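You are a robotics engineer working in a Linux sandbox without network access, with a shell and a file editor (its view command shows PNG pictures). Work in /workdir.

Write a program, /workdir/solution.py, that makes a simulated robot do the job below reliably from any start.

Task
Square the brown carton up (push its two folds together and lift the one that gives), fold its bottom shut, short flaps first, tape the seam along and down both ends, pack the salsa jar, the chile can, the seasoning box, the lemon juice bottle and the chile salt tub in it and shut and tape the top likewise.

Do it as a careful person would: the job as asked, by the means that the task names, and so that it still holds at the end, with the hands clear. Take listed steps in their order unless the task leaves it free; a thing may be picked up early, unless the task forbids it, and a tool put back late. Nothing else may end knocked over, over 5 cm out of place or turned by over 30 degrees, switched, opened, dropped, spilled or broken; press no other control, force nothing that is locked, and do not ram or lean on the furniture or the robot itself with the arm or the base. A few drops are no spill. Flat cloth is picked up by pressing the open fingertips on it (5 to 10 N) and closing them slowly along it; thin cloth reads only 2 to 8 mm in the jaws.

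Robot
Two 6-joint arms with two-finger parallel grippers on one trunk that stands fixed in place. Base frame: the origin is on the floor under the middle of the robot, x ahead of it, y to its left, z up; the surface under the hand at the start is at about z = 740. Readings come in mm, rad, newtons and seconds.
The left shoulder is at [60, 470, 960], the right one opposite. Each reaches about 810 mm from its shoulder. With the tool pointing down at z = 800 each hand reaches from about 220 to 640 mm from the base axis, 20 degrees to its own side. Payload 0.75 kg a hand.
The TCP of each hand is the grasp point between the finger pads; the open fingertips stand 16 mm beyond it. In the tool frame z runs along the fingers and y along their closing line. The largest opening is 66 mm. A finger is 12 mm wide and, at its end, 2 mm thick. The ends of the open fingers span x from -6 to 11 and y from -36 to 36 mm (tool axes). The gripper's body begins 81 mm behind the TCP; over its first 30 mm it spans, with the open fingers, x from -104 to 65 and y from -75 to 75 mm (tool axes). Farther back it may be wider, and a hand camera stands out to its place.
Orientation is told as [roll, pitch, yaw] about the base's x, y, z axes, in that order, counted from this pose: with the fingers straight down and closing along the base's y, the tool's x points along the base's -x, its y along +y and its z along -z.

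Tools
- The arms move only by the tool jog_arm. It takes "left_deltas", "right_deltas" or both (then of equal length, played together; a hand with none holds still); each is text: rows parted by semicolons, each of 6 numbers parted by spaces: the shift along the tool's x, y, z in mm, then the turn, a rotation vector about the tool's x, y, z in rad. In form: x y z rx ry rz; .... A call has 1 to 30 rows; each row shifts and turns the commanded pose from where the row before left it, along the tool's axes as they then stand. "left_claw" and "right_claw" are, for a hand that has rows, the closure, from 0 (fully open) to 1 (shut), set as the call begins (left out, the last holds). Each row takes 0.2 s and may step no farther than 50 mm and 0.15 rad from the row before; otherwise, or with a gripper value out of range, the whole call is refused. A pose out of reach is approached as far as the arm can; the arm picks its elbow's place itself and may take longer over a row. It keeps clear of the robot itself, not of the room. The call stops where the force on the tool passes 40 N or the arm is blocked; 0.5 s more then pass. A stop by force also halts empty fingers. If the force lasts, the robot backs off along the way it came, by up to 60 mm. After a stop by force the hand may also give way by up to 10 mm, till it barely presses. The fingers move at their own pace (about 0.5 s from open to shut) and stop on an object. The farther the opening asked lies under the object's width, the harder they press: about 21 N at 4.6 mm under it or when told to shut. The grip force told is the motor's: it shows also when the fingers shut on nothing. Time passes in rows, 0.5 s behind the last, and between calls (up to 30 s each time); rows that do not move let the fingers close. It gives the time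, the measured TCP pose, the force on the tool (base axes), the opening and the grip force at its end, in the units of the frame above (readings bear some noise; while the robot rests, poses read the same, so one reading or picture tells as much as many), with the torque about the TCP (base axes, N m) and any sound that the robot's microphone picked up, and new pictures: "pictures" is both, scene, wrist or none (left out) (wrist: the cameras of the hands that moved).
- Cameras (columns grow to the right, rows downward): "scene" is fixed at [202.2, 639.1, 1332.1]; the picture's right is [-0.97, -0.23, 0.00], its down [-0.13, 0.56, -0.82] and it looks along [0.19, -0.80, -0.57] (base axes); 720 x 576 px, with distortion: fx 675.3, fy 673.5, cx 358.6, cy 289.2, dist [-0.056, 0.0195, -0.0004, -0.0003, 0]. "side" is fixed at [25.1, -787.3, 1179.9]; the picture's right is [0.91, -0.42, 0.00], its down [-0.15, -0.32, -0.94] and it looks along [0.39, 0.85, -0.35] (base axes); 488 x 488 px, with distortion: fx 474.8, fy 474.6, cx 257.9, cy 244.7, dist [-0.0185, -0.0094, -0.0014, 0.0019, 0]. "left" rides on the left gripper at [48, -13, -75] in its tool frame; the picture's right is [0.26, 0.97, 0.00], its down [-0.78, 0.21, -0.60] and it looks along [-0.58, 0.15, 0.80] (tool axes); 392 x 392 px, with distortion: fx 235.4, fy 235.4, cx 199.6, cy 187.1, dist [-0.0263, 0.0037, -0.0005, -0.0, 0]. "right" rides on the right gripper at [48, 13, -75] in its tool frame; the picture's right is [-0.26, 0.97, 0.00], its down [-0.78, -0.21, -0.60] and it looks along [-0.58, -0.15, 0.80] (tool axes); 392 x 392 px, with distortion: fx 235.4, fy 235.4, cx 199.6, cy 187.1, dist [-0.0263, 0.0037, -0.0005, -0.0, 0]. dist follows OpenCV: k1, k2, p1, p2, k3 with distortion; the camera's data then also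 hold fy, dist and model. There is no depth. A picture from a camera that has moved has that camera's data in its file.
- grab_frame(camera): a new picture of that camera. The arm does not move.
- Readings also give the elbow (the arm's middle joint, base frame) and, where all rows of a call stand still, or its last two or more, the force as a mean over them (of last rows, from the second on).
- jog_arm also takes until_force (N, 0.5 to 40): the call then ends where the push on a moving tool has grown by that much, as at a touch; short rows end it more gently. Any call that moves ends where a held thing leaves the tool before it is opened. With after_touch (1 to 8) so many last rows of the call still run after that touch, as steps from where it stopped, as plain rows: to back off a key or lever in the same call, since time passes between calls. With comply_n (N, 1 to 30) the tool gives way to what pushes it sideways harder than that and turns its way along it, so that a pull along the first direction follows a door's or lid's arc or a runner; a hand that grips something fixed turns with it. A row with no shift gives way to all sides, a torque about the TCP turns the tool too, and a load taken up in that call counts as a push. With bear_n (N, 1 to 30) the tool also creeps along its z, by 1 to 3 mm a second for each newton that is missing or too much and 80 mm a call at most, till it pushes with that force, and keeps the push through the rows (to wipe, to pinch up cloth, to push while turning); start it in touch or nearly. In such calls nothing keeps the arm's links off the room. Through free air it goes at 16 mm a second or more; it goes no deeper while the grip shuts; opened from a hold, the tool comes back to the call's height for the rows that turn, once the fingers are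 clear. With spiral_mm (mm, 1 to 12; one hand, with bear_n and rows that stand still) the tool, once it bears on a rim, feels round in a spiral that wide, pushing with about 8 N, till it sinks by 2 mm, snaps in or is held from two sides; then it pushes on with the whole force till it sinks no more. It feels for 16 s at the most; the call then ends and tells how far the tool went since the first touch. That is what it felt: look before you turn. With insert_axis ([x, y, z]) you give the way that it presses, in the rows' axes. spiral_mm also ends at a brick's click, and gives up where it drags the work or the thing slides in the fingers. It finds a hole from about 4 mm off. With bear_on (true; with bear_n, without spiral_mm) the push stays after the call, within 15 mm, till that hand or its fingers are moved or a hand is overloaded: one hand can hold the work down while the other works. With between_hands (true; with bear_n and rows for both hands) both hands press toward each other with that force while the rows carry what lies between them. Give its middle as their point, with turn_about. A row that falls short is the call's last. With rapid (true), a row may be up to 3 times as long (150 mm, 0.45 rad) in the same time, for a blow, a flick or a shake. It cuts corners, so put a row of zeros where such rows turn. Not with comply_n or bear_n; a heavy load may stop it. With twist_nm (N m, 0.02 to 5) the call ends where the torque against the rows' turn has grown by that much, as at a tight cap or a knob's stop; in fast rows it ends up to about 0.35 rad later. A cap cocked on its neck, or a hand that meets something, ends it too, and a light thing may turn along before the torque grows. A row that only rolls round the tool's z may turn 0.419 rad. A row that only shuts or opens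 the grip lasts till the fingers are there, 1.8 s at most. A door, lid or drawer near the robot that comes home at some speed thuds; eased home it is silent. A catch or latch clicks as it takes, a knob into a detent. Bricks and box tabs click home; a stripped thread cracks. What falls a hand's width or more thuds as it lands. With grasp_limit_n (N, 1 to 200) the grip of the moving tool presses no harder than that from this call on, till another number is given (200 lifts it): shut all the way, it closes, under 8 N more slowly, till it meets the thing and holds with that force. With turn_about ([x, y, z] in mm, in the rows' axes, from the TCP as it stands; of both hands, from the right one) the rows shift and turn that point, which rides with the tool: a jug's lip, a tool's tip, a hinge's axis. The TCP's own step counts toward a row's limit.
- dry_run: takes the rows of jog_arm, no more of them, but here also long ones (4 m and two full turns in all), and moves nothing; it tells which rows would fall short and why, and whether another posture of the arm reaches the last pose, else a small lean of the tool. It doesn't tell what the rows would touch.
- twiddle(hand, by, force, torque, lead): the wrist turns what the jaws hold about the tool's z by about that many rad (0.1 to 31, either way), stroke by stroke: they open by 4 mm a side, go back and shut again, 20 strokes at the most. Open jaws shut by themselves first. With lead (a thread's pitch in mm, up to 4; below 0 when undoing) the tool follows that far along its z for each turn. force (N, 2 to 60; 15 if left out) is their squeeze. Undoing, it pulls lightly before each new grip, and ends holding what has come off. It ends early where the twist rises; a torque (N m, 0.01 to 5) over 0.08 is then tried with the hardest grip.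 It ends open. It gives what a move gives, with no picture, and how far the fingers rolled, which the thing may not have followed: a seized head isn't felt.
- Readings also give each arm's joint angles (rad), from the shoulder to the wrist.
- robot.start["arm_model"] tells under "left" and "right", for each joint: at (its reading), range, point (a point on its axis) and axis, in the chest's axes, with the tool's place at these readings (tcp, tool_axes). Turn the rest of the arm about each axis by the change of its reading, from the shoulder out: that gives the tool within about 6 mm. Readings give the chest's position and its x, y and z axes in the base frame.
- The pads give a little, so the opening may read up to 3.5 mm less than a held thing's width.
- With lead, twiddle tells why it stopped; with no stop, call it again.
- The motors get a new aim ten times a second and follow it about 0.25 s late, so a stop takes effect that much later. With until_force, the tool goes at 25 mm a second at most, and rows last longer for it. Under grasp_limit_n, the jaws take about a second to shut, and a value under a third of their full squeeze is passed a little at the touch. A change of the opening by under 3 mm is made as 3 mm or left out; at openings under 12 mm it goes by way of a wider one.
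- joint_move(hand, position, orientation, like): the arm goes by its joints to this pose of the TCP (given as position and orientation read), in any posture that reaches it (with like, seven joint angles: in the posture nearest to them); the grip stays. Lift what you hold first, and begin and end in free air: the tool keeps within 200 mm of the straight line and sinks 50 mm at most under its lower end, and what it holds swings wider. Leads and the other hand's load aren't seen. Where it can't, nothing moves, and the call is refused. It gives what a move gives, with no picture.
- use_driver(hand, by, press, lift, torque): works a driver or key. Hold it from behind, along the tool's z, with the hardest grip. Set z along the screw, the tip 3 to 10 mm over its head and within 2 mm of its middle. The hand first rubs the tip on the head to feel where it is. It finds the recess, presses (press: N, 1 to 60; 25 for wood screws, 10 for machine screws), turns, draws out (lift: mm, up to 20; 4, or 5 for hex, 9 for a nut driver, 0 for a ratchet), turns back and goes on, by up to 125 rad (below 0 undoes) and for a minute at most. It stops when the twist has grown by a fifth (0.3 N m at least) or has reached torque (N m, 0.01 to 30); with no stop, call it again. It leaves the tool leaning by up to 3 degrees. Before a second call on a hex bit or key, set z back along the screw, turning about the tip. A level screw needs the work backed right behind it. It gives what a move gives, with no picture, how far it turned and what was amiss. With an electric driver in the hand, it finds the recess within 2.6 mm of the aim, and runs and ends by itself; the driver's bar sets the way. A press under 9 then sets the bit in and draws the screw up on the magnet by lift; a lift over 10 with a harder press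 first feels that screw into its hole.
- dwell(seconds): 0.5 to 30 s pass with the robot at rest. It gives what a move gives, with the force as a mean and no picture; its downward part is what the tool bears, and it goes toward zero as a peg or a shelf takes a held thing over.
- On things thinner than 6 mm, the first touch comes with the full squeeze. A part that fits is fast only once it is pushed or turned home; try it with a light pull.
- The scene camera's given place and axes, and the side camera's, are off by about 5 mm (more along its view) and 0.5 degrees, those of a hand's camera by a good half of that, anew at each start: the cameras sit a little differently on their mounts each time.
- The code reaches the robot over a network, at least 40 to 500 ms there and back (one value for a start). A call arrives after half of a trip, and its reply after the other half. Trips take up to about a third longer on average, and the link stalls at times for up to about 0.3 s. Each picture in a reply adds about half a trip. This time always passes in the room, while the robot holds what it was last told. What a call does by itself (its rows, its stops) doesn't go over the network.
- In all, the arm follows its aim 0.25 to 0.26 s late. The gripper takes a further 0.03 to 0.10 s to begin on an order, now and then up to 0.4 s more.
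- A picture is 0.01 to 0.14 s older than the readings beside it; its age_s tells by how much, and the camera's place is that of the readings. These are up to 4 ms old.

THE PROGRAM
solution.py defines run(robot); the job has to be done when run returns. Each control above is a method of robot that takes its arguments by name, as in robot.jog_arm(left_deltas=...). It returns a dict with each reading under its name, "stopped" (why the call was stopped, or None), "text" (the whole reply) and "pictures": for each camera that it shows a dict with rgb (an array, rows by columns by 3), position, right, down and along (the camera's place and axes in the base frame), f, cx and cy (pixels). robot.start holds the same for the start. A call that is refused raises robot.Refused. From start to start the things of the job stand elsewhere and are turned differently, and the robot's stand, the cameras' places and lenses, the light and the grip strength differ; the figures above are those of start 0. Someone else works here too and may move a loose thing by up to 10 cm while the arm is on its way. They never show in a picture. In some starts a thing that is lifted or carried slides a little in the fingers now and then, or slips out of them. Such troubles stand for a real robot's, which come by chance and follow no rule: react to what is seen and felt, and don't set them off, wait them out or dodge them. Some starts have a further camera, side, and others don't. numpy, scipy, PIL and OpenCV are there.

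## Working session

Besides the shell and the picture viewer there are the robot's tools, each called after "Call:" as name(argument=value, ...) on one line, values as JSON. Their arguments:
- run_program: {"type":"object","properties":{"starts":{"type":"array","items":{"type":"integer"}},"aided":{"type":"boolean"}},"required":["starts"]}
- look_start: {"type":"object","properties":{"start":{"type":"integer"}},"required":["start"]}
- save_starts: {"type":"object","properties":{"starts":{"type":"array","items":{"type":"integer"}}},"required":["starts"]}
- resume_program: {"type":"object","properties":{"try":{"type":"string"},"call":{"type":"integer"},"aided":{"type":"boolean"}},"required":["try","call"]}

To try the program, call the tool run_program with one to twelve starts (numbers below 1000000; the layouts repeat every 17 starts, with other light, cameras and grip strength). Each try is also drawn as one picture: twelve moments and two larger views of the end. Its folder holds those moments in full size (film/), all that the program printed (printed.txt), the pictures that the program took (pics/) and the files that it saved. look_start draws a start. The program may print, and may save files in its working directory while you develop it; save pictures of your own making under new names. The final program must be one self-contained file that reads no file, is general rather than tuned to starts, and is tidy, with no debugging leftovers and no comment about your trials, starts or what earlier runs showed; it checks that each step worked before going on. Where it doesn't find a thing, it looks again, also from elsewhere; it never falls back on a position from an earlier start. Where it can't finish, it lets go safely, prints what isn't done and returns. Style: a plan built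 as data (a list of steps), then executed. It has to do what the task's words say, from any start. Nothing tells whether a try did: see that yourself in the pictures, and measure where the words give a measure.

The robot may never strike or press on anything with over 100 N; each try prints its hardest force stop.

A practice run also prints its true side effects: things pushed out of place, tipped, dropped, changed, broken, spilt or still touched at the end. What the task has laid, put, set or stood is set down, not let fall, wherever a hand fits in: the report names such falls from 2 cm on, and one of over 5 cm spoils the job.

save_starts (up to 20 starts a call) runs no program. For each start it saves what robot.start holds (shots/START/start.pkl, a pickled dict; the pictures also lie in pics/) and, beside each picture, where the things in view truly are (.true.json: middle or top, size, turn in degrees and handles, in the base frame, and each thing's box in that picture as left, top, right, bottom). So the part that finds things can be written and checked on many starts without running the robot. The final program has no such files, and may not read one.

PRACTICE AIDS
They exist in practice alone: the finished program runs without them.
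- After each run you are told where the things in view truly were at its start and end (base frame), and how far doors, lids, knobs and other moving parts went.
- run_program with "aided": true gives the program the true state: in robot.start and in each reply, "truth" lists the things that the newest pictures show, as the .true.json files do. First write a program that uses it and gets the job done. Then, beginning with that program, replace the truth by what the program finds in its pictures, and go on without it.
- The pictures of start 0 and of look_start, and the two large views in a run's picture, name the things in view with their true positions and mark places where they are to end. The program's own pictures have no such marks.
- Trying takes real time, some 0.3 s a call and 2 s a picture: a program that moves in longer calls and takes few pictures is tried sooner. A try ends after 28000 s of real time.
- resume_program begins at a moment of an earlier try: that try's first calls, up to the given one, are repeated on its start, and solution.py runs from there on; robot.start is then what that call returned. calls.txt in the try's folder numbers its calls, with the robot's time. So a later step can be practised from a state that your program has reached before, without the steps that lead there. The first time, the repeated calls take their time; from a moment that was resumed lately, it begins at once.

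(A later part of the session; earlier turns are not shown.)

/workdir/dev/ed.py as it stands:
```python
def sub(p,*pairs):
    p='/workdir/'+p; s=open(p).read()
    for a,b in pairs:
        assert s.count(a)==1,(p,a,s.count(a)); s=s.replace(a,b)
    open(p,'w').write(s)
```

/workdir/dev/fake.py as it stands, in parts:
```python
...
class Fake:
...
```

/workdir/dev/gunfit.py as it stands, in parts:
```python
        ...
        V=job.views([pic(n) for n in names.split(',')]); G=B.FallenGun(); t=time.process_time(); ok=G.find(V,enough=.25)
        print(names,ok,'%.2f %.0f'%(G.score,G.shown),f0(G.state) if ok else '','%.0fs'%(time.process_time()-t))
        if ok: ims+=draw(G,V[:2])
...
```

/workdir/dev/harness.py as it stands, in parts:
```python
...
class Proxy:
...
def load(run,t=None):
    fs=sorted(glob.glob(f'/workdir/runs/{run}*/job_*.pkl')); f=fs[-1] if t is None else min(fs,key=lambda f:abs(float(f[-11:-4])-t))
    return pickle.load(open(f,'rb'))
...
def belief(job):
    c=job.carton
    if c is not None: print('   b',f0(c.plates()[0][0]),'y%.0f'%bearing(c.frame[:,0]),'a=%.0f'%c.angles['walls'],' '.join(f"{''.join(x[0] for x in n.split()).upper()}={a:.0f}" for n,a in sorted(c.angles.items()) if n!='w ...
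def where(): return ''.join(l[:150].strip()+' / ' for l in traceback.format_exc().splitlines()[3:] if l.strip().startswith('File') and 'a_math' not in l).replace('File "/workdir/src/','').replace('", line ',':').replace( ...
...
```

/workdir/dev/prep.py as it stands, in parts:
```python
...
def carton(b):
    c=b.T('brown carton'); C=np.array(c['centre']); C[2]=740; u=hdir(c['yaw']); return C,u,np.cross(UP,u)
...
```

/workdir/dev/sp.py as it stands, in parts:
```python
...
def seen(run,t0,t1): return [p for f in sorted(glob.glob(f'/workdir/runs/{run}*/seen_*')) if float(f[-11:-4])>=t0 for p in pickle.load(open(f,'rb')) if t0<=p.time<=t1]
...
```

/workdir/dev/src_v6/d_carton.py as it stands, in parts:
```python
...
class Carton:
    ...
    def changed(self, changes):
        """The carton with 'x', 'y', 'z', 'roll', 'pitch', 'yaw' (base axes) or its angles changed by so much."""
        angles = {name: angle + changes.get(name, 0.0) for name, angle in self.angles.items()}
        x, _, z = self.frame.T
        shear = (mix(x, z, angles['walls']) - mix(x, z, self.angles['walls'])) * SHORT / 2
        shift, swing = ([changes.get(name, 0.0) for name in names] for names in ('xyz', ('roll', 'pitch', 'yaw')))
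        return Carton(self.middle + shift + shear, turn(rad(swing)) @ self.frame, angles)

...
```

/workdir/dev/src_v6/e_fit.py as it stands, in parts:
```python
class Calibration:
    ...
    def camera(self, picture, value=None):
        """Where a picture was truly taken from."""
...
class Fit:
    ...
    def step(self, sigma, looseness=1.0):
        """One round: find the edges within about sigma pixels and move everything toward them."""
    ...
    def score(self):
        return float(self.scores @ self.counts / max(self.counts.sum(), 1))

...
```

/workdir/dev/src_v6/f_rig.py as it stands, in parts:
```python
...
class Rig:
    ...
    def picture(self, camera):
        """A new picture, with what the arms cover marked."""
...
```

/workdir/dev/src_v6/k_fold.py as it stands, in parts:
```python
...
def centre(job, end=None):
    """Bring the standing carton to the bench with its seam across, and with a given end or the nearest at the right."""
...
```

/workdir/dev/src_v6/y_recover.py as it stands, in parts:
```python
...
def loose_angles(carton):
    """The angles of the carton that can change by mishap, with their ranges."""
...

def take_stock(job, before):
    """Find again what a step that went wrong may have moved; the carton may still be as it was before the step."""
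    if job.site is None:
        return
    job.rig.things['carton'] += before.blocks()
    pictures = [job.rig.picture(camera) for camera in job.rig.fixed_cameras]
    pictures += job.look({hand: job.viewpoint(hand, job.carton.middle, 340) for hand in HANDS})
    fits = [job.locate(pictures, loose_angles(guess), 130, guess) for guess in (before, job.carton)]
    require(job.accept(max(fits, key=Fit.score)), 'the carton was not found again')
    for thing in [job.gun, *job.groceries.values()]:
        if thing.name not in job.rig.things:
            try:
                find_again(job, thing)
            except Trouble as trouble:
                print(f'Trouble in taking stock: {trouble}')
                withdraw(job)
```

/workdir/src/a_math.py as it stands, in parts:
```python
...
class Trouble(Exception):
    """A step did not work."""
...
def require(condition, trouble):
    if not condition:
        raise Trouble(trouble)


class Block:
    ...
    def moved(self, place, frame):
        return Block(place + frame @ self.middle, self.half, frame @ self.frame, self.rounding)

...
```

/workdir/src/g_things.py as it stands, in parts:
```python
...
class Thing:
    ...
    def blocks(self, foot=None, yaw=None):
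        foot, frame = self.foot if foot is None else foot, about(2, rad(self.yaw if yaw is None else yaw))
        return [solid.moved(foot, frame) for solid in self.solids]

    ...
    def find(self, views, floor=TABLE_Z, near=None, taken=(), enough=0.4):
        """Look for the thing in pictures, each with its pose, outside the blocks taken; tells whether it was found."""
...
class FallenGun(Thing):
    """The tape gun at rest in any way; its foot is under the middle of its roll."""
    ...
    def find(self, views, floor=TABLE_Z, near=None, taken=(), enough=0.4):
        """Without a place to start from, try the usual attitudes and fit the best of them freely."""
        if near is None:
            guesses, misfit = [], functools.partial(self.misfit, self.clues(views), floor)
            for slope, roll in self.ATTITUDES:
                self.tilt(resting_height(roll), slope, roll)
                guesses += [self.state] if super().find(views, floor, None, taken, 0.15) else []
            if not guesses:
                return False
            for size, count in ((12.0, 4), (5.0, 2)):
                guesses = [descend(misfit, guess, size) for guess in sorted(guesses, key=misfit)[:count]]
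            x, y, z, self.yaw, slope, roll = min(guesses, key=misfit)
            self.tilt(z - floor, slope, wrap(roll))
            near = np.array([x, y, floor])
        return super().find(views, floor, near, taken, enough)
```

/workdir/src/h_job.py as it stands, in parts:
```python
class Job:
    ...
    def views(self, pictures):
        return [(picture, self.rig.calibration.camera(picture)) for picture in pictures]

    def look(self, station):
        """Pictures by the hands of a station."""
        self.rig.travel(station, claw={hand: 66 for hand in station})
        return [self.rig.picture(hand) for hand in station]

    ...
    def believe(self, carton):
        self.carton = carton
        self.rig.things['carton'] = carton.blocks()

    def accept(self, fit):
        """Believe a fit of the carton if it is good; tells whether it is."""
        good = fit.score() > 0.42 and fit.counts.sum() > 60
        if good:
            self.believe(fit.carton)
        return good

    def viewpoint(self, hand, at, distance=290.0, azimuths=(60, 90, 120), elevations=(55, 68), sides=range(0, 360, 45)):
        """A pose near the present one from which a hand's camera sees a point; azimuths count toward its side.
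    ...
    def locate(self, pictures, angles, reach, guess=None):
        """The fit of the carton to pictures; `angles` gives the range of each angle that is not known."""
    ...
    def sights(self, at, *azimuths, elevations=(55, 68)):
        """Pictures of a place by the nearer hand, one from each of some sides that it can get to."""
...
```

View /tmp/m.png

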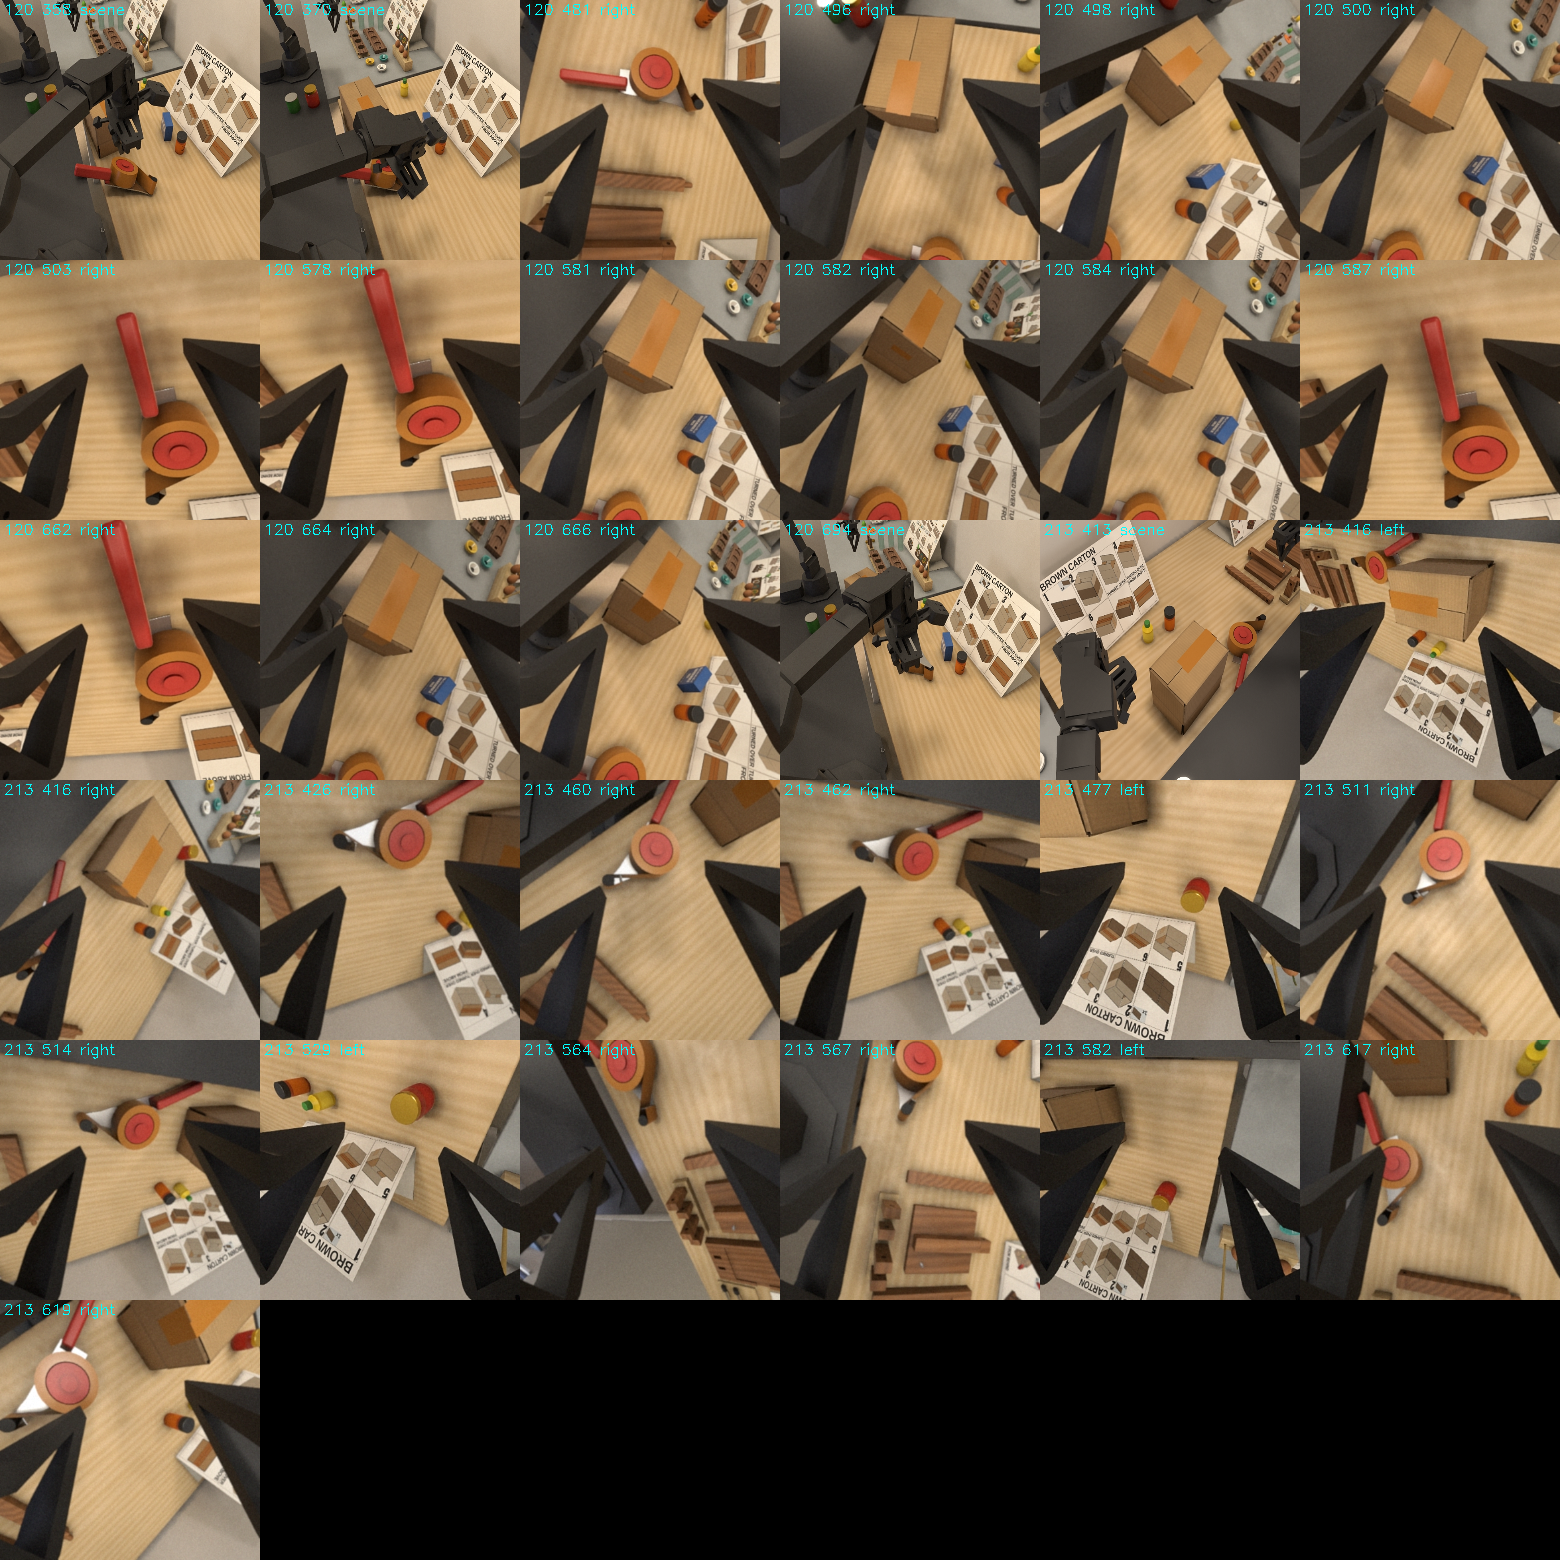

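```bash
cd /workdir; cat > /tmp/e.py <<'EOF'
exec(open('/workdir/dev/ed.py').read())
sub('src/g_things.py',('''            near = np.array([x, y, floor])
''','''            self.parts = [(colour if colour == 'red' else None, points) for colour, points in self.parts]
            near = np.array([x, y, floor])
'''),('''try the usual attitudes and fit the best of them freely."""''','''fit the usual attitudes freely; only the red parts judge the fit, as tape may glare."""'''))
sub('src/y_recover.py',('''def take_stock(job, before):
    """Find again what a step that went wrong may have moved; the carton may still be as it was before the step."""
    if job.site is None:
        return
    job.rig.things['carton'] += before.blocks()
    pictures = [job.rig.picture(camera) for camera in job.rig.fixed_cameras]
    pictures += job.look({hand: job.viewpoint(hand, job.carton.middle, 340) for hand in HANDS})
    fits = [job.locate(pictures, loose_angles(guess), 130, guess) for guess in (before, job.carton)]
    require(job.accept(max(fits, key=Fit.score)), 'the carton was not found again')
''','''def find_carton(job, before):
    """Look for the carton where it was and then round about; it may still be as it was before the step."""
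    job.rig.things['carton'] += before.blocks()
    fixed = [job.rig.picture(camera) for camera in job.rig.fixed_cameras]
    for shift in ({}, {'y': 200}, {'y': -200}, {'x': 150}):
        guesses = [carton.changed(shift) for carton in (before, job.carton)]
        at = guesses[1].middle
        pictures = job.sights(at, 60, 120) if shift else job.look({hand: job.viewpoint(hand, at, 340) for hand in HANDS})
        if job.accept(max((job.locate(fixed + pictures, loose_angles(guess), 130, guess) for guess in guesses), key=Fit.score)):
            return
    raise Trouble('the carton was not found again')


def take_stock(job, before):
    """Find again what a step that went wrong may have moved."""
    if job.site is None:
        return
    find_carton(job, before)
'''))
EOF
python3 /tmp/e.py; grep -n "def changed" -A12 src/d_carton.py; cat > /tmp/g.py <<'EOF'
import sys; A=sys.argv[1:]; sys.argv=['x']; __name__='x'
exec(open('/workdir/dev/sp.py').read())
for run,sets in {'a':[('136_start213',[(426,426),(460,462),(617,619),(529,529)])],'b':[('136_start120',[(371,404)]),('136_start159',[(530,561)]),('136_start286',[(440,469)])]}[A[0]]:
    job=load(run)[0]
    for t0,t1 in sets:
        ps=[p for p in seen(run,t0-.6,t1+.6) if p.joints is not None or t0==426][-3 if t0==426 else -2:]; G=B.FallenGun(); t=time.process_time(); ok=G.find(job.views(ps),enough=.25)
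        print(run,[f'{p.time:.0f}{p.camera[0]}' for p in ps],ok,'%.2f %.0f'%(G.score,G.shown),f0(G.state) if ok else '','%.0fs'%(time.process_time()-t))
        if run[-3:]=='286':
            for p in seen(run,469,480)[:1]: b=G.state; print(' sighted',p.time,G.find(job.views([p]),740,near=G.foot),'%.2f'%G.score,f0(G.state-b))
if A[0]=='b':
  for run in ('136_start120','136_start159','136_start286'):
    J=load(run); job=J[0]; job.rig.robot=Proxy(Fake(int(run[9:]),J)); ps=seen(run,0,9999)[-4:]; g=job.carton.changed({'y':200})
    fit=job.locate(ps,loose_angles(g),130,g); print(run,'%.2f'%fit.score(),end=''); job.believe(fit.carton); belief(job); B.Job.observe=lambda s,*a,**k:0
    try: B.centre(job); print('  centred')
    except Exception as e: print('  ',where(),e)
EOF
timeout 200 python3 /tmp/g.py a > /tmp/o1 2>&1 & timeout 200 python3 /tmp/g.py b >/tmp/o2 2>&1; wait; cat /tmp/o1 /tmp/o2
```

```text
19:    def changed(self, changes):
20-        """The carton with 'x', 'y', 'z', 'roll', 'pitch', 'yaw' (base axes) or its angles changed by so much."""
21-        angles = {name: angle + changes.get(name, 0.0) for name, angle in self.angles.items()}
22-        x, _, z = self.frame.T
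23-        shear = (mix(x, z, angles['walls']) - mix(x, z, self.angles['walls'])) * SHORT / 2
24-        shift, swing = ([changes.get(name, 0.0) for name in names] for names in ('xyz', ('roll', 'pitch', 'yaw')))
25-        return Carton(self.middle + shift + shear, turn(rad(swing)) @ self.frame, angles)
26-
27-    def set(self, angles):
28-        return self.changed({name: angle - self.angles[name] for name, angle in angles.items()})
29-
30-    def blocks(self):
31-        return [Block(middle, half, frame) for middle, frame, half in zip(*self.plates())]
136_start213 ['426r', '426s', '426s'] True 0.78 14963 286,-255,771,-65,0,-0 43s
136_start213 ['460r', '462r'] True 0.81 10156 285,-251,764,-64,0,3 11s
136_start213 ['617r', '619r'] True 0.74 10791 285,-251,763,-64,-4,-0 19s
136_start213 ['529l'] False -0.22 4163  3s
136_start120 ['403r'] True 0.91 5869 309,-201,790,-12,-27,-23 5s
136_start159 ['559r'] True 0.84 4487 294,-214,807,-77,-54,-89 3s
136_start286 ['468r'] True 0.93 6823 245,-231,790,-60,-34,-38 5s
 sighted 470.1 True 0.94 3,0,0,1,0,0
136_start120 0.65   b 235,255,864 y-66 a=89 BB=90 FB=90 LB=91 RB=91
  centred
136_start159 0.67   b 233,202,864 y-63 a=88 BB=90 FB=90 LB=91 RB=91
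  centred
136_start286 0.61   b 227,212,864 y-86 a=88 BB=90 FB=90 LB=91 RB=91
  centred
```

```bash
cd /workdir; python3 - <<'EOF'
import pickle
L=pickle.load(open('runs/136_start286/log.pkl','rb'))
for n,k,r in L:
    t=r.get('time_s',0)
    if 466<t<490 or 525<t<560: print(n,t,{a:b for a,b in k.items() if 'deltas' not in a},[round(x) for x in r['right_position']],r['right_finger_gap'],[round(x) for x in r['right_wrist_force']],r['stopped'])
EOF
```

```text
jog_arm 466.7 {'rapid': True} [358, -354, 1011] 65.6 [-2, 0, 0] None
jog_arm 468.1 {'rapid': True, 'right_claw': 0.0} [349, -325, 1030] 65.6 [-10, -3, -4] None
jog_arm 470.1 {'rapid': True, 'right_claw': 0.0} [194, -360, 1028] 65.6 [4, 2, 4] None
jog_arm 485.9 {'rapid': True, 'right_claw': 0.0} [243, -181, 940] 65.6 [-8, -7, 0] None
jog_arm 487.8 {'right_claw': 0.43939393939393945} [244, -181, 940] 36.8 [-8, -7, -1] None
jog_arm 488.9 {'rapid': True} [244, -181, 940] 36.8 [-8, -6, -1] None
jog_arm 526.8 {'rapid': True, 'right_claw': 0.0} [195, -362, 1033] 65.6 [5, -1, 4] None
jog_arm 543.6 {'rapid': True, 'right_claw': 0.0} [238, -172, 953] 65.6 [-7, -9, -2] None
jog_arm 545.1 {'right_claw': 0.43939393939393945} [238, -172, 953] 36.8 [-2, -3, 0] None
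jog_arm 546.7 {} [210, -154, 929] 36.8 [2, 2, 4] None
jog_arm 548.2 {} [181, -159, 890] 36.8 [1, 1, 4] None
jog_arm 549.7 {'grasp_limit_n': 200, 'right_claw': 1.0} [181, -159, 890] 21.6 [0, 1, 3] None
jog_arm 556.4 {} [236, -172, 846] 21.6 [4, 10, -1] None
```

```bash
cd /workdir && grep -n "def seek" -A45 src/h_job.py && cat dev/build.py && wc -l src/*.py
```

```text
106:    def seek(self, shapes, near=None):
107-        """Look for a thing from ever more places, and then closely; returns which of some shapes it has."""
108-        name = shapes[0].name
109-        taken = [block for other in [self.gun, *self.groceries.values()] if other.name != name
110-                 for block in self.rig.things.get(other.name, [])]
111-        spots = [(430, 200), (560, 200), (280, 280), (100, 260), (430, -150), (560, -150), (300, -330), (520, -330), (100, -260), self.carton.middle[:2]]
112-        for at in ([] if near is None else [near]) + [np.array([*spot, self.floor_under([*spot, 0])]) for spot in spots]:
113-            pictures = self.sights(at, 90) + [self.rig.picture(camera) for camera in self.rig.fixed_cameras]
114-            shape = self.likeliest(shapes, pictures, (TABLE_Z, LEDGE_Z), taken, 0.25)
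115-            if shape:
116-                foot, floor = shape.foot, self.floor_under(shape.foot)
117-                inside = floor == FLOOR_Z
118-                pictures = self.sights(foot + 30 * UP, 40, 140, elevations=(72, 82) if inside else (50, 62))
119-                shape = self.likeliest(shapes, pictures, [floor], taken, 0.3 if inside else 0.4)
120-                if shape and norm(shape.foot - foot) < 200:
121-                    for other in shapes:
122-                        self.rig.things.pop(other.name, None)
123-                    self.note(shape)
124-                    return shape
125-                taken.append(Block(foot, (20, 20, 50)))
126-        raise Trouble(f'the {name} was not found')
127-
128-
129-def mirrored(hand, place, at, side):
130-    """A view that is given for the left hand, for either hand."""
131-    flip = np.array([1, -SIDE[hand], 1])
132-    return view_pose(hand, place * flip, np.array([*at, TABLE_Z]) * flip, heading(side) * flip)
133-
134-
135-def balance_colours(job):
136-    """Take each camera's colour cast from how it shows the flat carton."""
137-    points = job.carton.middle + Block((0, 0, 0), (150, 100, 5)).skin(20) @ job.carton.frame.T
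138-    for camera, cast in job.rig.casts.items():
139-        tones = [np.empty((0, 3))]
140-        for picture, pose in job.views(picture for picture in job.pictures if picture.camera == camera):
141-            pixels, depth = picture.project(points, pose)
142-            tones.append(picture.sample(picture.tones, pixels[None])[0][picture.shows(pixels, depth)])
143-        if len(np.vstack(tones)) > 60:
144-            cast[:] = np.clip(np.median(np.vstack(tones), axis=0)[1:] - [0.24, 0.38], -0.08, 0.08)
145-
146-
147-def find_flat_carton(job, pictures):
148-    """The best fit of the flat carton to pictures whose cameras may be some degrees off."""
149-    guesses = [search([view], flat_carton((350, -60), -90), (130, 200), 48, 8.0) for view in job.views(pictures)]
150-    guesses.sort(key=lambda guess: -sum(score for other, score in guesses + [guess] if norm(other.middle - guess[0].middle) < 45))
151-    fits = []
import glob
def text(): return '\n\n'.join(open(f).read() for f in sorted(glob.glob('/workdir/src/*.py')))
if __name__=='__main__': open('/workdir/solution.py','w').write(text())
   167 src/a_math.py
    79 src/b_kin.py
    98 src/c_view.py
   142 src/d_carton.py
   176 src/e_fit.py
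   313 src/f_rig.py
   199 src/g_things.py
   199 src/h_job.py
   170 src/i_carry.py
   118 src/i_fallen.py
   172 src/j_square.py
   282 src/k_fold.py
   213 src/l_tape.py
   102 src/l_upset.py
    29 src/m_turn.py
   107 src/n_pack.py
    52 src/o_shut.py
    74 src/y_recover.py
    55 src/z_plan.py
  2747 total
```

```bash
cd /workdir && cat src/l_upset.py && cat src/z_plan.py
```

```text
NEIGHBOURS = Block((400, -760, TABLE_Z), (500, 300, 100))


def handle_grasp(state, lean, closing, slide):
    """A grasp of the gun's handle, so far along it, by the two faces that stand most nearly upright."""
    place, frame = gun_pose(*state)
    across, down = closing * frame[:, 1 if abs(wrap(state[5], 180)) < 45 else 2], mix(-UP, heading(state[3]), lean)
    return place + frame @ (GUN_GRIP + [slide, 0, 0]) + 7 * UP, axes(down - across * (down @ across), y=across)


def heel(state, side):
    """The corner of the handle that touches the table as the gun rolls from an edge onto its side."""
    place, frame = gun_pose(*state)
    return place + frame @ [-153, 10 * side - 17, 0]


def homeward(job, fallen):
    """Ways to drag the fallen gun to its place, the best first: each a list of states, with the edge that it stands on."""
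    (foot, yaw), first, found = job.gun_home, fallen.state, []
    roll = 90 * round(first[5] / 90)
    side, swing = -round(np.sin(rad(roll))), wrap(yaw - first[3])
    home = np.r_[foot + about(2, rad(yaw)) @ [*GUN_ROLL, 29], yaw, 0, 0]
    free = np.r_[first[:4], max(first[4] - 6, -34) if side else first[4], roll]
    points = np.vstack([solid.skin(20) for solid in job.gun.solids])
    blocks = job.rig.obstacles(fallen.name, 'table') + [NEIGHBOURS]
    for by, out in itertools.product((swing, swing - 25, swing + 25, swing / 2, swing - 360 * np.sign(swing)), (None, 90, 180, 270)):
        last = np.r_[home[:2], TABLE_Z + resting_height(roll), first[3] + by, 0, roll]
        if side:
            last[2:5] += 1 - 2 * side, 7 + 14 * side, 14 + 7 * side
            last[:2] += (heel(home, side) - heel(last, side))[:2]
        detour = [] if out is None else [free + np.r_[70 * heading(first[3] + out), 0, 0, 0]]
        states = [first, free, *detour, np.r_[last[:4], free[4] * abs(side), roll], last]
        states = [first] + [state for a, b in zip(states, states[1:])
                            for state in np.linspace(a, b, 2 + int(max(norm(b[:3] - a[:3]) / 40, norm(b[3:] - a[3:]) / 15)))[1:]]
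        overlap = sum(8 - least_distance(place + points @ frame.T, blocks, 8.0) for place, frame in itertools.starmap(gun_pose, states))
        found.append((overlap + len(states) + abs(wrap(by - swing)), states))
    return [(states, side) for _, states in sorted(found, key=lambda one: one[0])]


def dragging(job, fallen, states, side):
    """The hand and its poses that lead the gun through states and off an edge onto its side, or None."""
    rig, gap, found = job.rig, fallen.grip + 17, []
    pivot, rolls = heel(states[-1], side), [turn(rad(side * angle) * heading(states[-1][3])) for angle in (22, 45) if side]
    for lean, closing, slide in itertools.product((10, 25, -5, 40, -22, -36), (-1, 1), (0, -30, 28)):
        way = [handle_grasp(state, lean + (np.clip(lean, -5, 25) - lean) * k / len(states), closing, slide) for k, state in enumerate(states)]
        way += [(pivot + roll @ (way[-1][0] - pivot), roll @ way[-1][1]) for roll in rolls]
        for hand in HANDS:
            if least_distance(way[0][0] + hand_points(hand, gap) @ way[0][1].T, fallen.blocks()[1:]) > 5:
                room = rig.workable(hand, [sighting(way[0]), backed(way[0], 48), *way, backed(way[-1], 70)], gap, beside(job, fallen))
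                if (room or 0) > 4:
                    found.append((min(room, 12) - abs(lean - 10) / 5 - abs(slide) / 10 - rig.effort(hand, way[0]) / 3, hand, way))
    return max(found, key=lambda one: one[0])[1:] if found else None


def drag_gun(job, fallen):
    """Drag the fallen gun by its handle to its place; if it stands on an edge, lay it over there."""
    rig, gap = job.rig, fallen.grip + 17
    plan = next(filter(None, (dragging(job, fallen, *way) for way in homeward(job, fallen)[:12])), None)
    if plan is None:
        return make_room(job, fallen, fallen.state[:3] + resting_height(fallen.state[5]) * UP, job.gun_home[0] + [50, -30, 0])
    hand, way = plan
    pose = sighted(job, fallen, hand, way[0])
    rig.claw({hand: gap})
    if pose and gripped(job, fallen, hand, pose):
        job.arms[hand].carry([])
        rig.go(*[{hand: pose} for pose in way[1:]], step=8, swing=0.06)
        rig.claw({hand: gap}, rows=2)
        rig.go({hand: backed(way[-1], 70)}, step=6)
        job.gun.foot = job.gun_home[0]


def at_home(job):
    return norm(job.gun.foot - job.gun_home[0]) < 35 and abs(wrap(job.gun.yaw - job.gun_home[1])) < 20


def find_gun(job):
    """Look for the tape gun, and get it to lie on its side where the right hand can take it."""
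    rig, gun = job.rig, job.gun
    rig.things.pop(gun.name, None)
    for attempt in range(6):
        fallen = job.seek([FallenGun()], gun.foot)
        (place, frame), grasp = gun_pose(*fallen.state), gun_grasp(fallen)
        gun.foot, gun.yaw = level(place) + fallen.foot[2] * UP, wrap(fallen.yaw)
        room = rig.workable('right', [sighting(grasp), backed(grasp, 48), grasp, *raising(grasp, gun.yaw)], but=beside(job, fallen)) or 0
        if frame[2, 2] > 0.94 and (room > 8 or at_home(job)):
            del rig.things[fallen.name]
            return job.note(gun)
        if frame[2, 2] > -0.94 or room < 8 or norm(gun.foot - job.gun_home[0]) > 90:
            drag_gun(job, fallen)
        elif (pose := sighted(job, fallen, 'right', grasp)) and gripped(job, fallen, 'right', pose):
            raise_gun(job, fallen)
            return lay_gun(job)
    raise Trouble('the tape gun could not be righted')


def return_gun(job):
    """See to it that the tape gun lies where it lay at first."""
    if job.gun.name not in job.rig.things:
        find_gun(job)
    if not at_home(job):
        take_gun(job)
        lay_gun(job)
PLAN = [
    ('find the carton', survey),
    ('find the tape gun and the groceries', find_things),
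    ('make room on the table', clear_table),
    ('slide the flat carton into place', straighten),
    ('lift the right fold', start_fold),
    ('push the folds together', push_folds),
    ('square the carton up', square_up),
    ('stand the carton bottom up', stand_up),
    ('fold the short bottom flaps', fold_short_flaps),
    ('start the long bottom flaps', start_long_flaps),
    ('fold the long bottom flaps', fold_long_flaps),
    ('tape half of the bottom', tape_half),
    ('turn the carton round', turn_round),
    ('tape the other half of the bottom', tape_half),
    ('turn the carton over', turn_over),
    ('spread the top flaps', spread_flaps),
    ('pack the salsa jar', pack, 'salsa jar'),
    ('pack the chile can', pack, 'chile can'),
    ('pack the seasoning box', pack, 'seasoning box'),
    ('pack the lemon juice bottle', pack, 'lemon juice bottle'),
    ('pack the chile salt tub', pack, 'chile salt tub'),
    ('fold the short top flaps', fold_short_top_flaps),
    ('fold the far top flap over them', fork_far_flap),
    ('fold the long top flaps', fold_long_flaps),
    ('tape half of the top', tape_half),
    ('turn the carton round', turn_round),
    ('tape the other half of the top', tape_half),
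    ('put the tape gun back', return_gun),
]


def perform(job, name, action, *arguments):
    """Do one step, taking it up afresh when it goes wrong; tells whether it was done."""
    before = job.carton
    for attempt in range(7):
        try:
            if attempt:
                take_stock(job, before)
            action(job, *arguments)
            return True
        except Exception as trouble:
            print(f'Trouble in the step "{name}": {trouble}')
            withdraw(job)
    return False


def run(robot):
    job = Job(robot)
    for number, step in enumerate(PLAN):
        if not perform(job, *step):
            print('Not done:', '; '.join(name for name, *_ in PLAN[number:]))
            return
    withdraw(job)
    print('The carton is packed, shut and taped.')
```

```bash
cd /workdir && cat > /tmp/e.py <<'E'
exec(open('/workdir/dev/ed.py').read())
sub('src/h_job.py',("                pictures = self.sights(foot + 30 * UP, 40, 140, elevations=(72, 82) if inside else (50, 62))\n",
"                pictures = (self.sights(foot + 30 * UP, 40, 140, elevations=(72, 82) if inside else (50, 62)) + pictures)[:2]\n"))
E
python3 /tmp/e.py; sed -n 1,126p src/h_job.py; cat src/j_square.py
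```

```text
class Job:
    """What is known of the things on the table, and the rig that works on them."""

    def __init__(self, robot):
        self.rig = Rig(robot)
        self.arms = self.rig.arms
        self.carton, self.gun, self.groceries = None, tape_gun(), {thing.name: thing for thing in groceries()}
        self.pictures, self.site, self.gun_home = [], None, None
        self.taped_end, self.strip_unchecked = 0, False

    def views(self, pictures):
        return [(picture, self.rig.calibration.camera(picture)) for picture in pictures]

    def look(self, station):
        """Pictures by the hands of a station."""
        self.rig.travel(station, claw={hand: 66 for hand in station})
        return [self.rig.picture(hand) for hand in station]

    def rest(self, *hands):
        self.rig.travel({hand: rest_pose(hand) for hand in hands or HANDS})

    def note(self, thing):
        self.rig.things[thing.name] = thing.blocks()

    def believe(self, carton):
        self.carton = carton
        self.rig.things['carton'] = carton.blocks()

    def accept(self, fit):
        """Believe a fit of the carton if it is good; tells whether it is."""
        good = fit.score() > 0.42 and fit.counts.sum() > 60
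        if good:
            self.believe(fit.carton)
        return good

    def viewpoint(self, hand, at, distance=290.0, azimuths=(60, 90, 120), elevations=(55, 68), sides=range(0, 360, 45)):
        """A pose near the present one from which a hand's camera sees a point; azimuths count toward its side.

        The sides tell where on the hand the camera is; at 180 the picture stands upright.
        """
        rig, found = self.rig, []
        for azimuth, elevation, side in itertools.product(azimuths, elevations, sides):
            pose = view_pose(hand, at + distance * mix(heading(-SIDE[hand] * azimuth), UP, elevation), at, heading(side - SIDE[hand] * azimuth))
            if rig.posture(hand, pose, 0.15) is not None:
                found.append((rig.effort(hand, pose), pose))
        for _, pose in sorted(found, key=lambda one: one[0]):
            if rig.workable(hand, [pose], but=()) > 30:
                return pose
        raise Trouble(f'the {hand} hand cannot get a view')

    def locate(self, pictures, angles, reach, guess=None):
        """The fit of the carton to pictures; `angles` gives the range of each angle that is not known."""
        views, carton = self.views(pictures), guess or self.carton
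        if reach > 40:
            carton = search(views, carton, reach, 56, 8.0)[0]
        for attempt in range(2):
            if attempt == 0 and reach:
                carton = search(views, carton, min(reach, 24), 10, 4.0)[0]
            for name, (low, high) in angles.items():
                carton = scan(views, carton, name, np.arange(low, high + 1, 3.0 if name == 'walls' else 4.0))
            fit = Fit(self.rig.calibration, pictures, carton, {'x': 10, 'y': 10, 'yaw': 4, **dict.fromkeys(angles, 6)}).refine()
            carton = fit.carton
            if not angles:
                break
        return fit

    def observe(self, angles=None, hands=HANDS, reach=24, distances=(290, 350), **where):
        """Look at the carton with the hands' cameras and bring what is believed of it up to date."""
        angles, pictures = angles or {}, []
        for distance, reach in zip(distances, (reach, 130)):
            pictures += self.look({hand: self.viewpoint(hand, self.carton.middle, distance, **where) for hand in hands})
            pictures += [self.rig.picture(camera) for camera in self.rig.fixed_cameras if reach > 40]
            fit = self.locate(pictures, angles, reach)
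            if self.accept(fit):
                return fit
        raise Trouble('the carton is not where it should be')

    def floor_under(self, place):
        """The height of what a thing would rest on at a place."""
        along, up, across = np.abs((level(place) + self.carton.middle[2] * UP - self.carton.middle) @ self.carton.frame)
        if place[0] < LEDGE.middle[0] + LEDGE.half[0] + 8:
            return LEDGE_Z
        if self.carton.angles['walls'] < 20 and along < 175 and up < 120:
            return TABLE_Z + 10
        return FLOOR_Z if self.carton.frame[2, 1] > 0.5 and along < LONG / 2 and across < SHORT / 2 else TABLE_Z

    def likeliest(self, shapes, pictures, floors, taken, enough):
        """Of the shapes that a thing may have, the one that fits some pictures best, or None."""
        found = [(shape.score * shape.shown ** 0.7, shape, shape.foot, shape.yaw) for shape in shapes for floor in floors
                 if shape.find(self.views(pictures), floor, taken=taken, enough=enough)
                 and abs(self.floor_under(shape.foot) - floor) < 20]
        if not found:
            return None
        _, shape, shape.foot, shape.yaw = max(found, key=lambda one: one[0])
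        return shape

    def sights(self, at, *azimuths, elevations=(55, 68)):
        """Pictures of a place by the nearer hand, one from each of some sides that it can get to."""
        hand, pictures = 'left' if at[1] > -20 else 'right', []
        self.rest(OTHER[hand])
        for azimuth in azimuths:
            with contextlib.suppress(Trouble):
                pictures += self.look({hand: self.viewpoint(hand, at, 290, (azimuth - 30, azimuth, azimuth + 30), elevations)})
        return pictures

    def seek(self, shapes, near=None):
        """Look for a thing from ever more places, and then closely; returns which of some shapes it has."""
        name = shapes[0].name
        taken = [block for other in [self.gun, *self.groceries.values()] if other.name != name
                 for block in self.rig.things.get(other.name, [])]
        spots = [(430, 200), (560, 200), (280, 280), (100, 260), (430, -150), (560, -150), (300, -330), (520, -330), (100, -260), self.carton.middle[:2]]
        for at in ([] if near is None else [near]) + [np.array([*spot, self.floor_under([*spot, 0])]) for spot in spots]:
            pictures = self.sights(at, 90) + [self.rig.picture(camera) for camera in self.rig.fixed_cameras]
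            shape = self.likeliest(shapes, pictures, (TABLE_Z, LEDGE_Z), taken, 0.25)
            if shape:
                foot, floor = shape.foot, self.floor_under(shape.foot)
                inside = floor == FLOOR_Z
                pictures = (self.sights(foot + 30 * UP, 40, 140, elevations=(72, 82) if inside else (50, 62)) + pictures)[:2]
                shape = self.likeliest(shapes, pictures, [floor], taken, 0.3 if inside else 0.4)
                if shape and norm(shape.foot - foot) < 200:
                    for other in shapes:
                        self.rig.things.pop(other.name, None)
                    self.note(shape)
                    return shape
                taken.append(Block(foot, (20, 20, 50)))
        raise Trouble(f'the {name} was not found')
def front_wall(carton):
    """The middle of the lying carton's lowest wall, on the table, and the ways to its right fold and its far flaps."""
    along = unit(level(carton.frame[:, 0]))
    return level(carton.plates()[0][0]) + TABLE_Z * UP, along, cross(UP, along)


def leaning(toward, lean, x):
    """Tool axes whose fingers point down and so many degrees toward a side."""
    return axes(mix(-UP, toward, lean), x=x)


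def pressing(middle, along, height):
    """Both hands' shut fingertips on the flat carton, where it lies on the table."""
    return {hand: tip_at(middle + at * along + height * UP, leaning(-SIDE[hand] * along, 16, -cross(UP, along)))
            for hand, at in (('left', -70), ('right', 90))}


def in_place(job, slack):
    """Whether the flat carton lies where both hands can work on it."""
    middle, along, _ = front_wall(job.carton)
    return abs(middle[0] - job.site[0] - 3) < 9 + slack and abs(middle[1] - job.site[1]) < 18 and abs(wrap(-90 - bearing(along))) < 4 + slack


def straighten(job):
    """Slide the flat carton, under two fingertips, to where both hands can work on it."""
    rig = job.rig
    for attempt in range(6):
        job.observe(reach=12)
        if in_place(job, attempt):
            return
        middle, along, _ = front_wall(job.carton)
        swing = wrap(-90 - bearing(along))
        rig.travel(pressing(middle, along, 40), claw=dict.fromkeys(HANDS, 0))
        down = dict.fromkeys(HANDS, -7.0 * UP)
        rig.go(pressing(middle, along, 12), step=10, push=down)
        grip = {hand: job.arms[hand].tip() for hand in HANDS}
        way = [pressing(middle + (job.site - middle) * k, heading(bearing(along) + swing * k), 10) for k in (0.33, 0.67, 1)]
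        rig.go(*[{hand: raised(pose, grip[hand][2] - TABLE_Z - 11.5) for hand, pose in station.items()} for station in way],
               step=14, swing=0.07, push=down)
        rig.shift({hand: 0.8 * level(arm.target[0] - arm.pose[0]) for hand, arm in job.arms.items()}, step=8, push=down)
        tips = {hand: job.arms[hand].tip() for hand in HANDS}
        rig.go({hand: raised(job.arms[hand].pose, 2.0) for hand in HANDS})
        rig.shift(dict.fromkeys(HANDS, 50.0))
        turned = wrap(bearing(tips['right'] - tips['left']) - bearing(grip['right'] - grip['left']))
        centre = sum(tips.values()) / 2 + about(2, rad(turned)) @ (job.carton.middle - sum(grip.values()) / 2)
        job.believe(flat_carton(centre, bearing(along) + turned))
    raise Trouble('the flat carton could not be slid into place')


def hold_lower_flap(job):
    """Press the left fingertips on the narrow strip by which the lower far flap sticks out under the upper one."""
    rig, arm = job.rig, job.arms['left']
    middle, along, far = front_wall(job.carton)
    frame = turn(rad(-25) * far) @ leaning(-far, 29, -along)
    edge = -2.0 * np.sign(frame[:, 1] @ far)

    def probe(out):
        """Where the fingertips come down, as a distance from the wall's middle and a height."""
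        point = middle + 12 * along + out * far
        rig.go({'left': tip_at(point + 31 * UP, frame, edge)}, step=10)
        rig.go({'left': tip_at(point + 5 * UP, frame, edge)}, step=5.3, push={'left': -5.0 * UP})
        return (arm.tip(edge) - middle) @ far, arm.tip(edge)[2]

    rig.travel({'left': tip_at(middle + 12 * along + 106 * far + 45 * UP, frame, edge)}, claw={'left': 0})
    (inside, top), outside, aim = probe(110), 135.0, 121.5
    astray = np.clip(inside - 110, -3, 3)
    for attempt in range(9):
        out, height = probe(aim - astray)
        astray += 0.7 * (out - aim)
        if 4 < top - height < 10:
            rig.go({'left': arm.pose}, step=2, push={'left': -15.0 * UP})
            return
        inside, outside = (max(inside, out), outside) if top - height <= 4 else (inside, min(outside, out))
        aim = np.clip((inside + outside) / 2, min(outside - 3, 121.5), max(inside + 3, 121.5))
    raise Trouble('the lower flap could not be held')


def lifting(crease, along, angle, radius, height=4.0):
    """The right hand's lower finger at the right wall's outer fold, as the wall stands at an angle."""
    point = crease + height * UP + radius * mix(along, UP, angle)
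    return {'right': tip_at(point, leaning(-along, 25 + max(angle - 100, 0) / 2, -cross(UP, along)), -34)}


def start_fold(job):
    """Hold the flat carton down and lift its right fold until it keeps a gap."""
    rig = job.rig
    for attempt in range(5):
        if job.carton.angles['walls'] > 8:
            return
        if not in_place(job, 5):
            straighten(job)
        middle, along, far = front_wall(job.carton)
        crease = middle + 105 * along + 35 * far
        rig.travel(lifting(crease, along, 0, 154, 40), claw={'right': 66})
        hold_lower_flap(job)
        rig.go(lifting(crease, along, 0, 154, 6), step=15)
        rig.settle('right')
        rig.go(lifting(crease, along, 0, 148, 2), lifting(crease, along, 0, 133, 2), step=5)
        fold = (job.arms['right'].tip(-34) - crease) @ along
        rig.go(*[lifting(crease, along, angle, fold - 9 - angle / 4) for angle in (2, 8, 16, 26, 36, 44)], step=6)
        rig.go(lifting(crease, along, 30, 136), lifting(crease, along, 12, 140), lifting(crease, along, 12, 170), step=10)
        rig.shift({'left': 18 * far - 25 * along + 55 * UP, 'right': 60 * UP})
        job.believe(job.carton.set({'walls': 12.0}))
        job.observe({'walls': (2, 32)})
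    raise Trouble('the carton could not be started')


def pushing(crease, along, angle):
    """The right hand's shut fingers against the right wall, just under its outer fold, as it stands at an angle."""
    point = crease + SHORT * mix(along, UP, angle) - 6 * along - (9 + angle / 10) * UP
    return {'right': tip_at(point, leaning(-along, 22, -cross(UP, along)))}


def between_folds(job, contact, gap):
    """Set the left fingertips down as a stop for the left fold, and bring the right hand to the right fold.

    Returns where the right wall's lower crease lies once the carton has slid to the stop.
    """
    rig, (middle, along, _) = job.rig, front_wall(job.carton)
    stops = [tip_at(middle - 120 * along + 6 * UP, leaning(along, lean, -along)) for lean in (42, 37, 32, 27)]
    stop = next((pose for pose in stops if rig.posture('left', pose) is not None), stops[-1])
    ready = raised(contact(middle + 105 * along)['right'], 34 * along)
    rig.travel({'left': raised(stop, 45.0), 'right': raised(ready, 8 * along + 30 * UP)}, claw={'left': 66, 'right': gap})
    rig.go({'left': raised(stop, 9.0), 'right': ready}, step=12)
    rig.settle('left', within=2.5)
    rig.go({'left': stop}, step=3, push={'left': -5.0 * UP})
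    crease = middle + ((job.arms['left'].tip() - middle) @ along + 215) * along
    rig.go(contact(crease), step=6)
    return crease


def opened(carton, crease, angle):
    """The lying carton with its right wall's lower crease at a place and its walls at an angle."""
    middle, along, _ = front_wall(carton)
    return carton.set({'walls': angle}).changed(dict(zip('xy', crease - middle - 105 * along)))


def push_folds(job):
    """Push the two folds together, the right one rising, until the walls are square; they spring half way back."""
    rig = job.rig
    for attempt in range(3):
        along, begin = front_wall(job.carton)[1], max(job.carton.angles['walls'], 10.0)
        crease = between_folds(job, lambda crease: pushing(crease, along, begin), 0)
        rig.go(*[pushing(crease, along, angle) for angle in [*np.arange(begin + 8, 88, 10), 93]], step=10)
        rig.go(*[pushing(crease + 6 * along, along, angle) for angle in (80, 65, 50)], pushing(crease + 50 * along, along, 50), step=14)
        rig.shift({'left': 50 * UP - 20 * along})
        job.believe(opened(job.carton, crease, 46.0))
        job.observe({'walls': (4, 70)})
        if job.carton.angles['walls'] > 36:
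            return
    raise Trouble('the carton does not open')


def square_up(job):
    """Bend the walls well past square, so that they stay square."""
    rig = job.rig
    for attempt in range(3):
        along, begin = front_wall(job.carton)[1], job.carton.angles['walls']
        crease = between_folds(job, lambda crease: lifting(crease, along, begin, 125), 66)
        rig.go(*[lifting(crease, along, angle, 123) for angle in np.arange(begin + 8, 95, 10)], lifting(crease, along, 100, 122), step=10)
        down = {'right': -10.0 * UP}
        rig.go(lifting(crease, along, 108, 119), step=5, push={'left': -6.0 * UP, **down})
        stop = job.arms['left'].target
        rig.go({'left': raised(stop, 30 * UP - 60 * along)}, {'left': raised(stop, 170 * UP - 130 * along)})
        rig.go(lifting(crease, along, 120, 112), lifting(crease, along, 136, 107), step=10, push=down)
        rig.go(lifting(crease, along, 120, 114), lifting(crease, along, 90, 122), step=12)
        rig.shift({'right': 70 * along + 20 * UP}, step=20)
        job.believe(opened(job.carton, crease, 79.0))
        job.observe({'walls': (40, 100)})
        if job.carton.angles['walls'] > 70:
            return
    raise Trouble('the carton does not stay square')
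```

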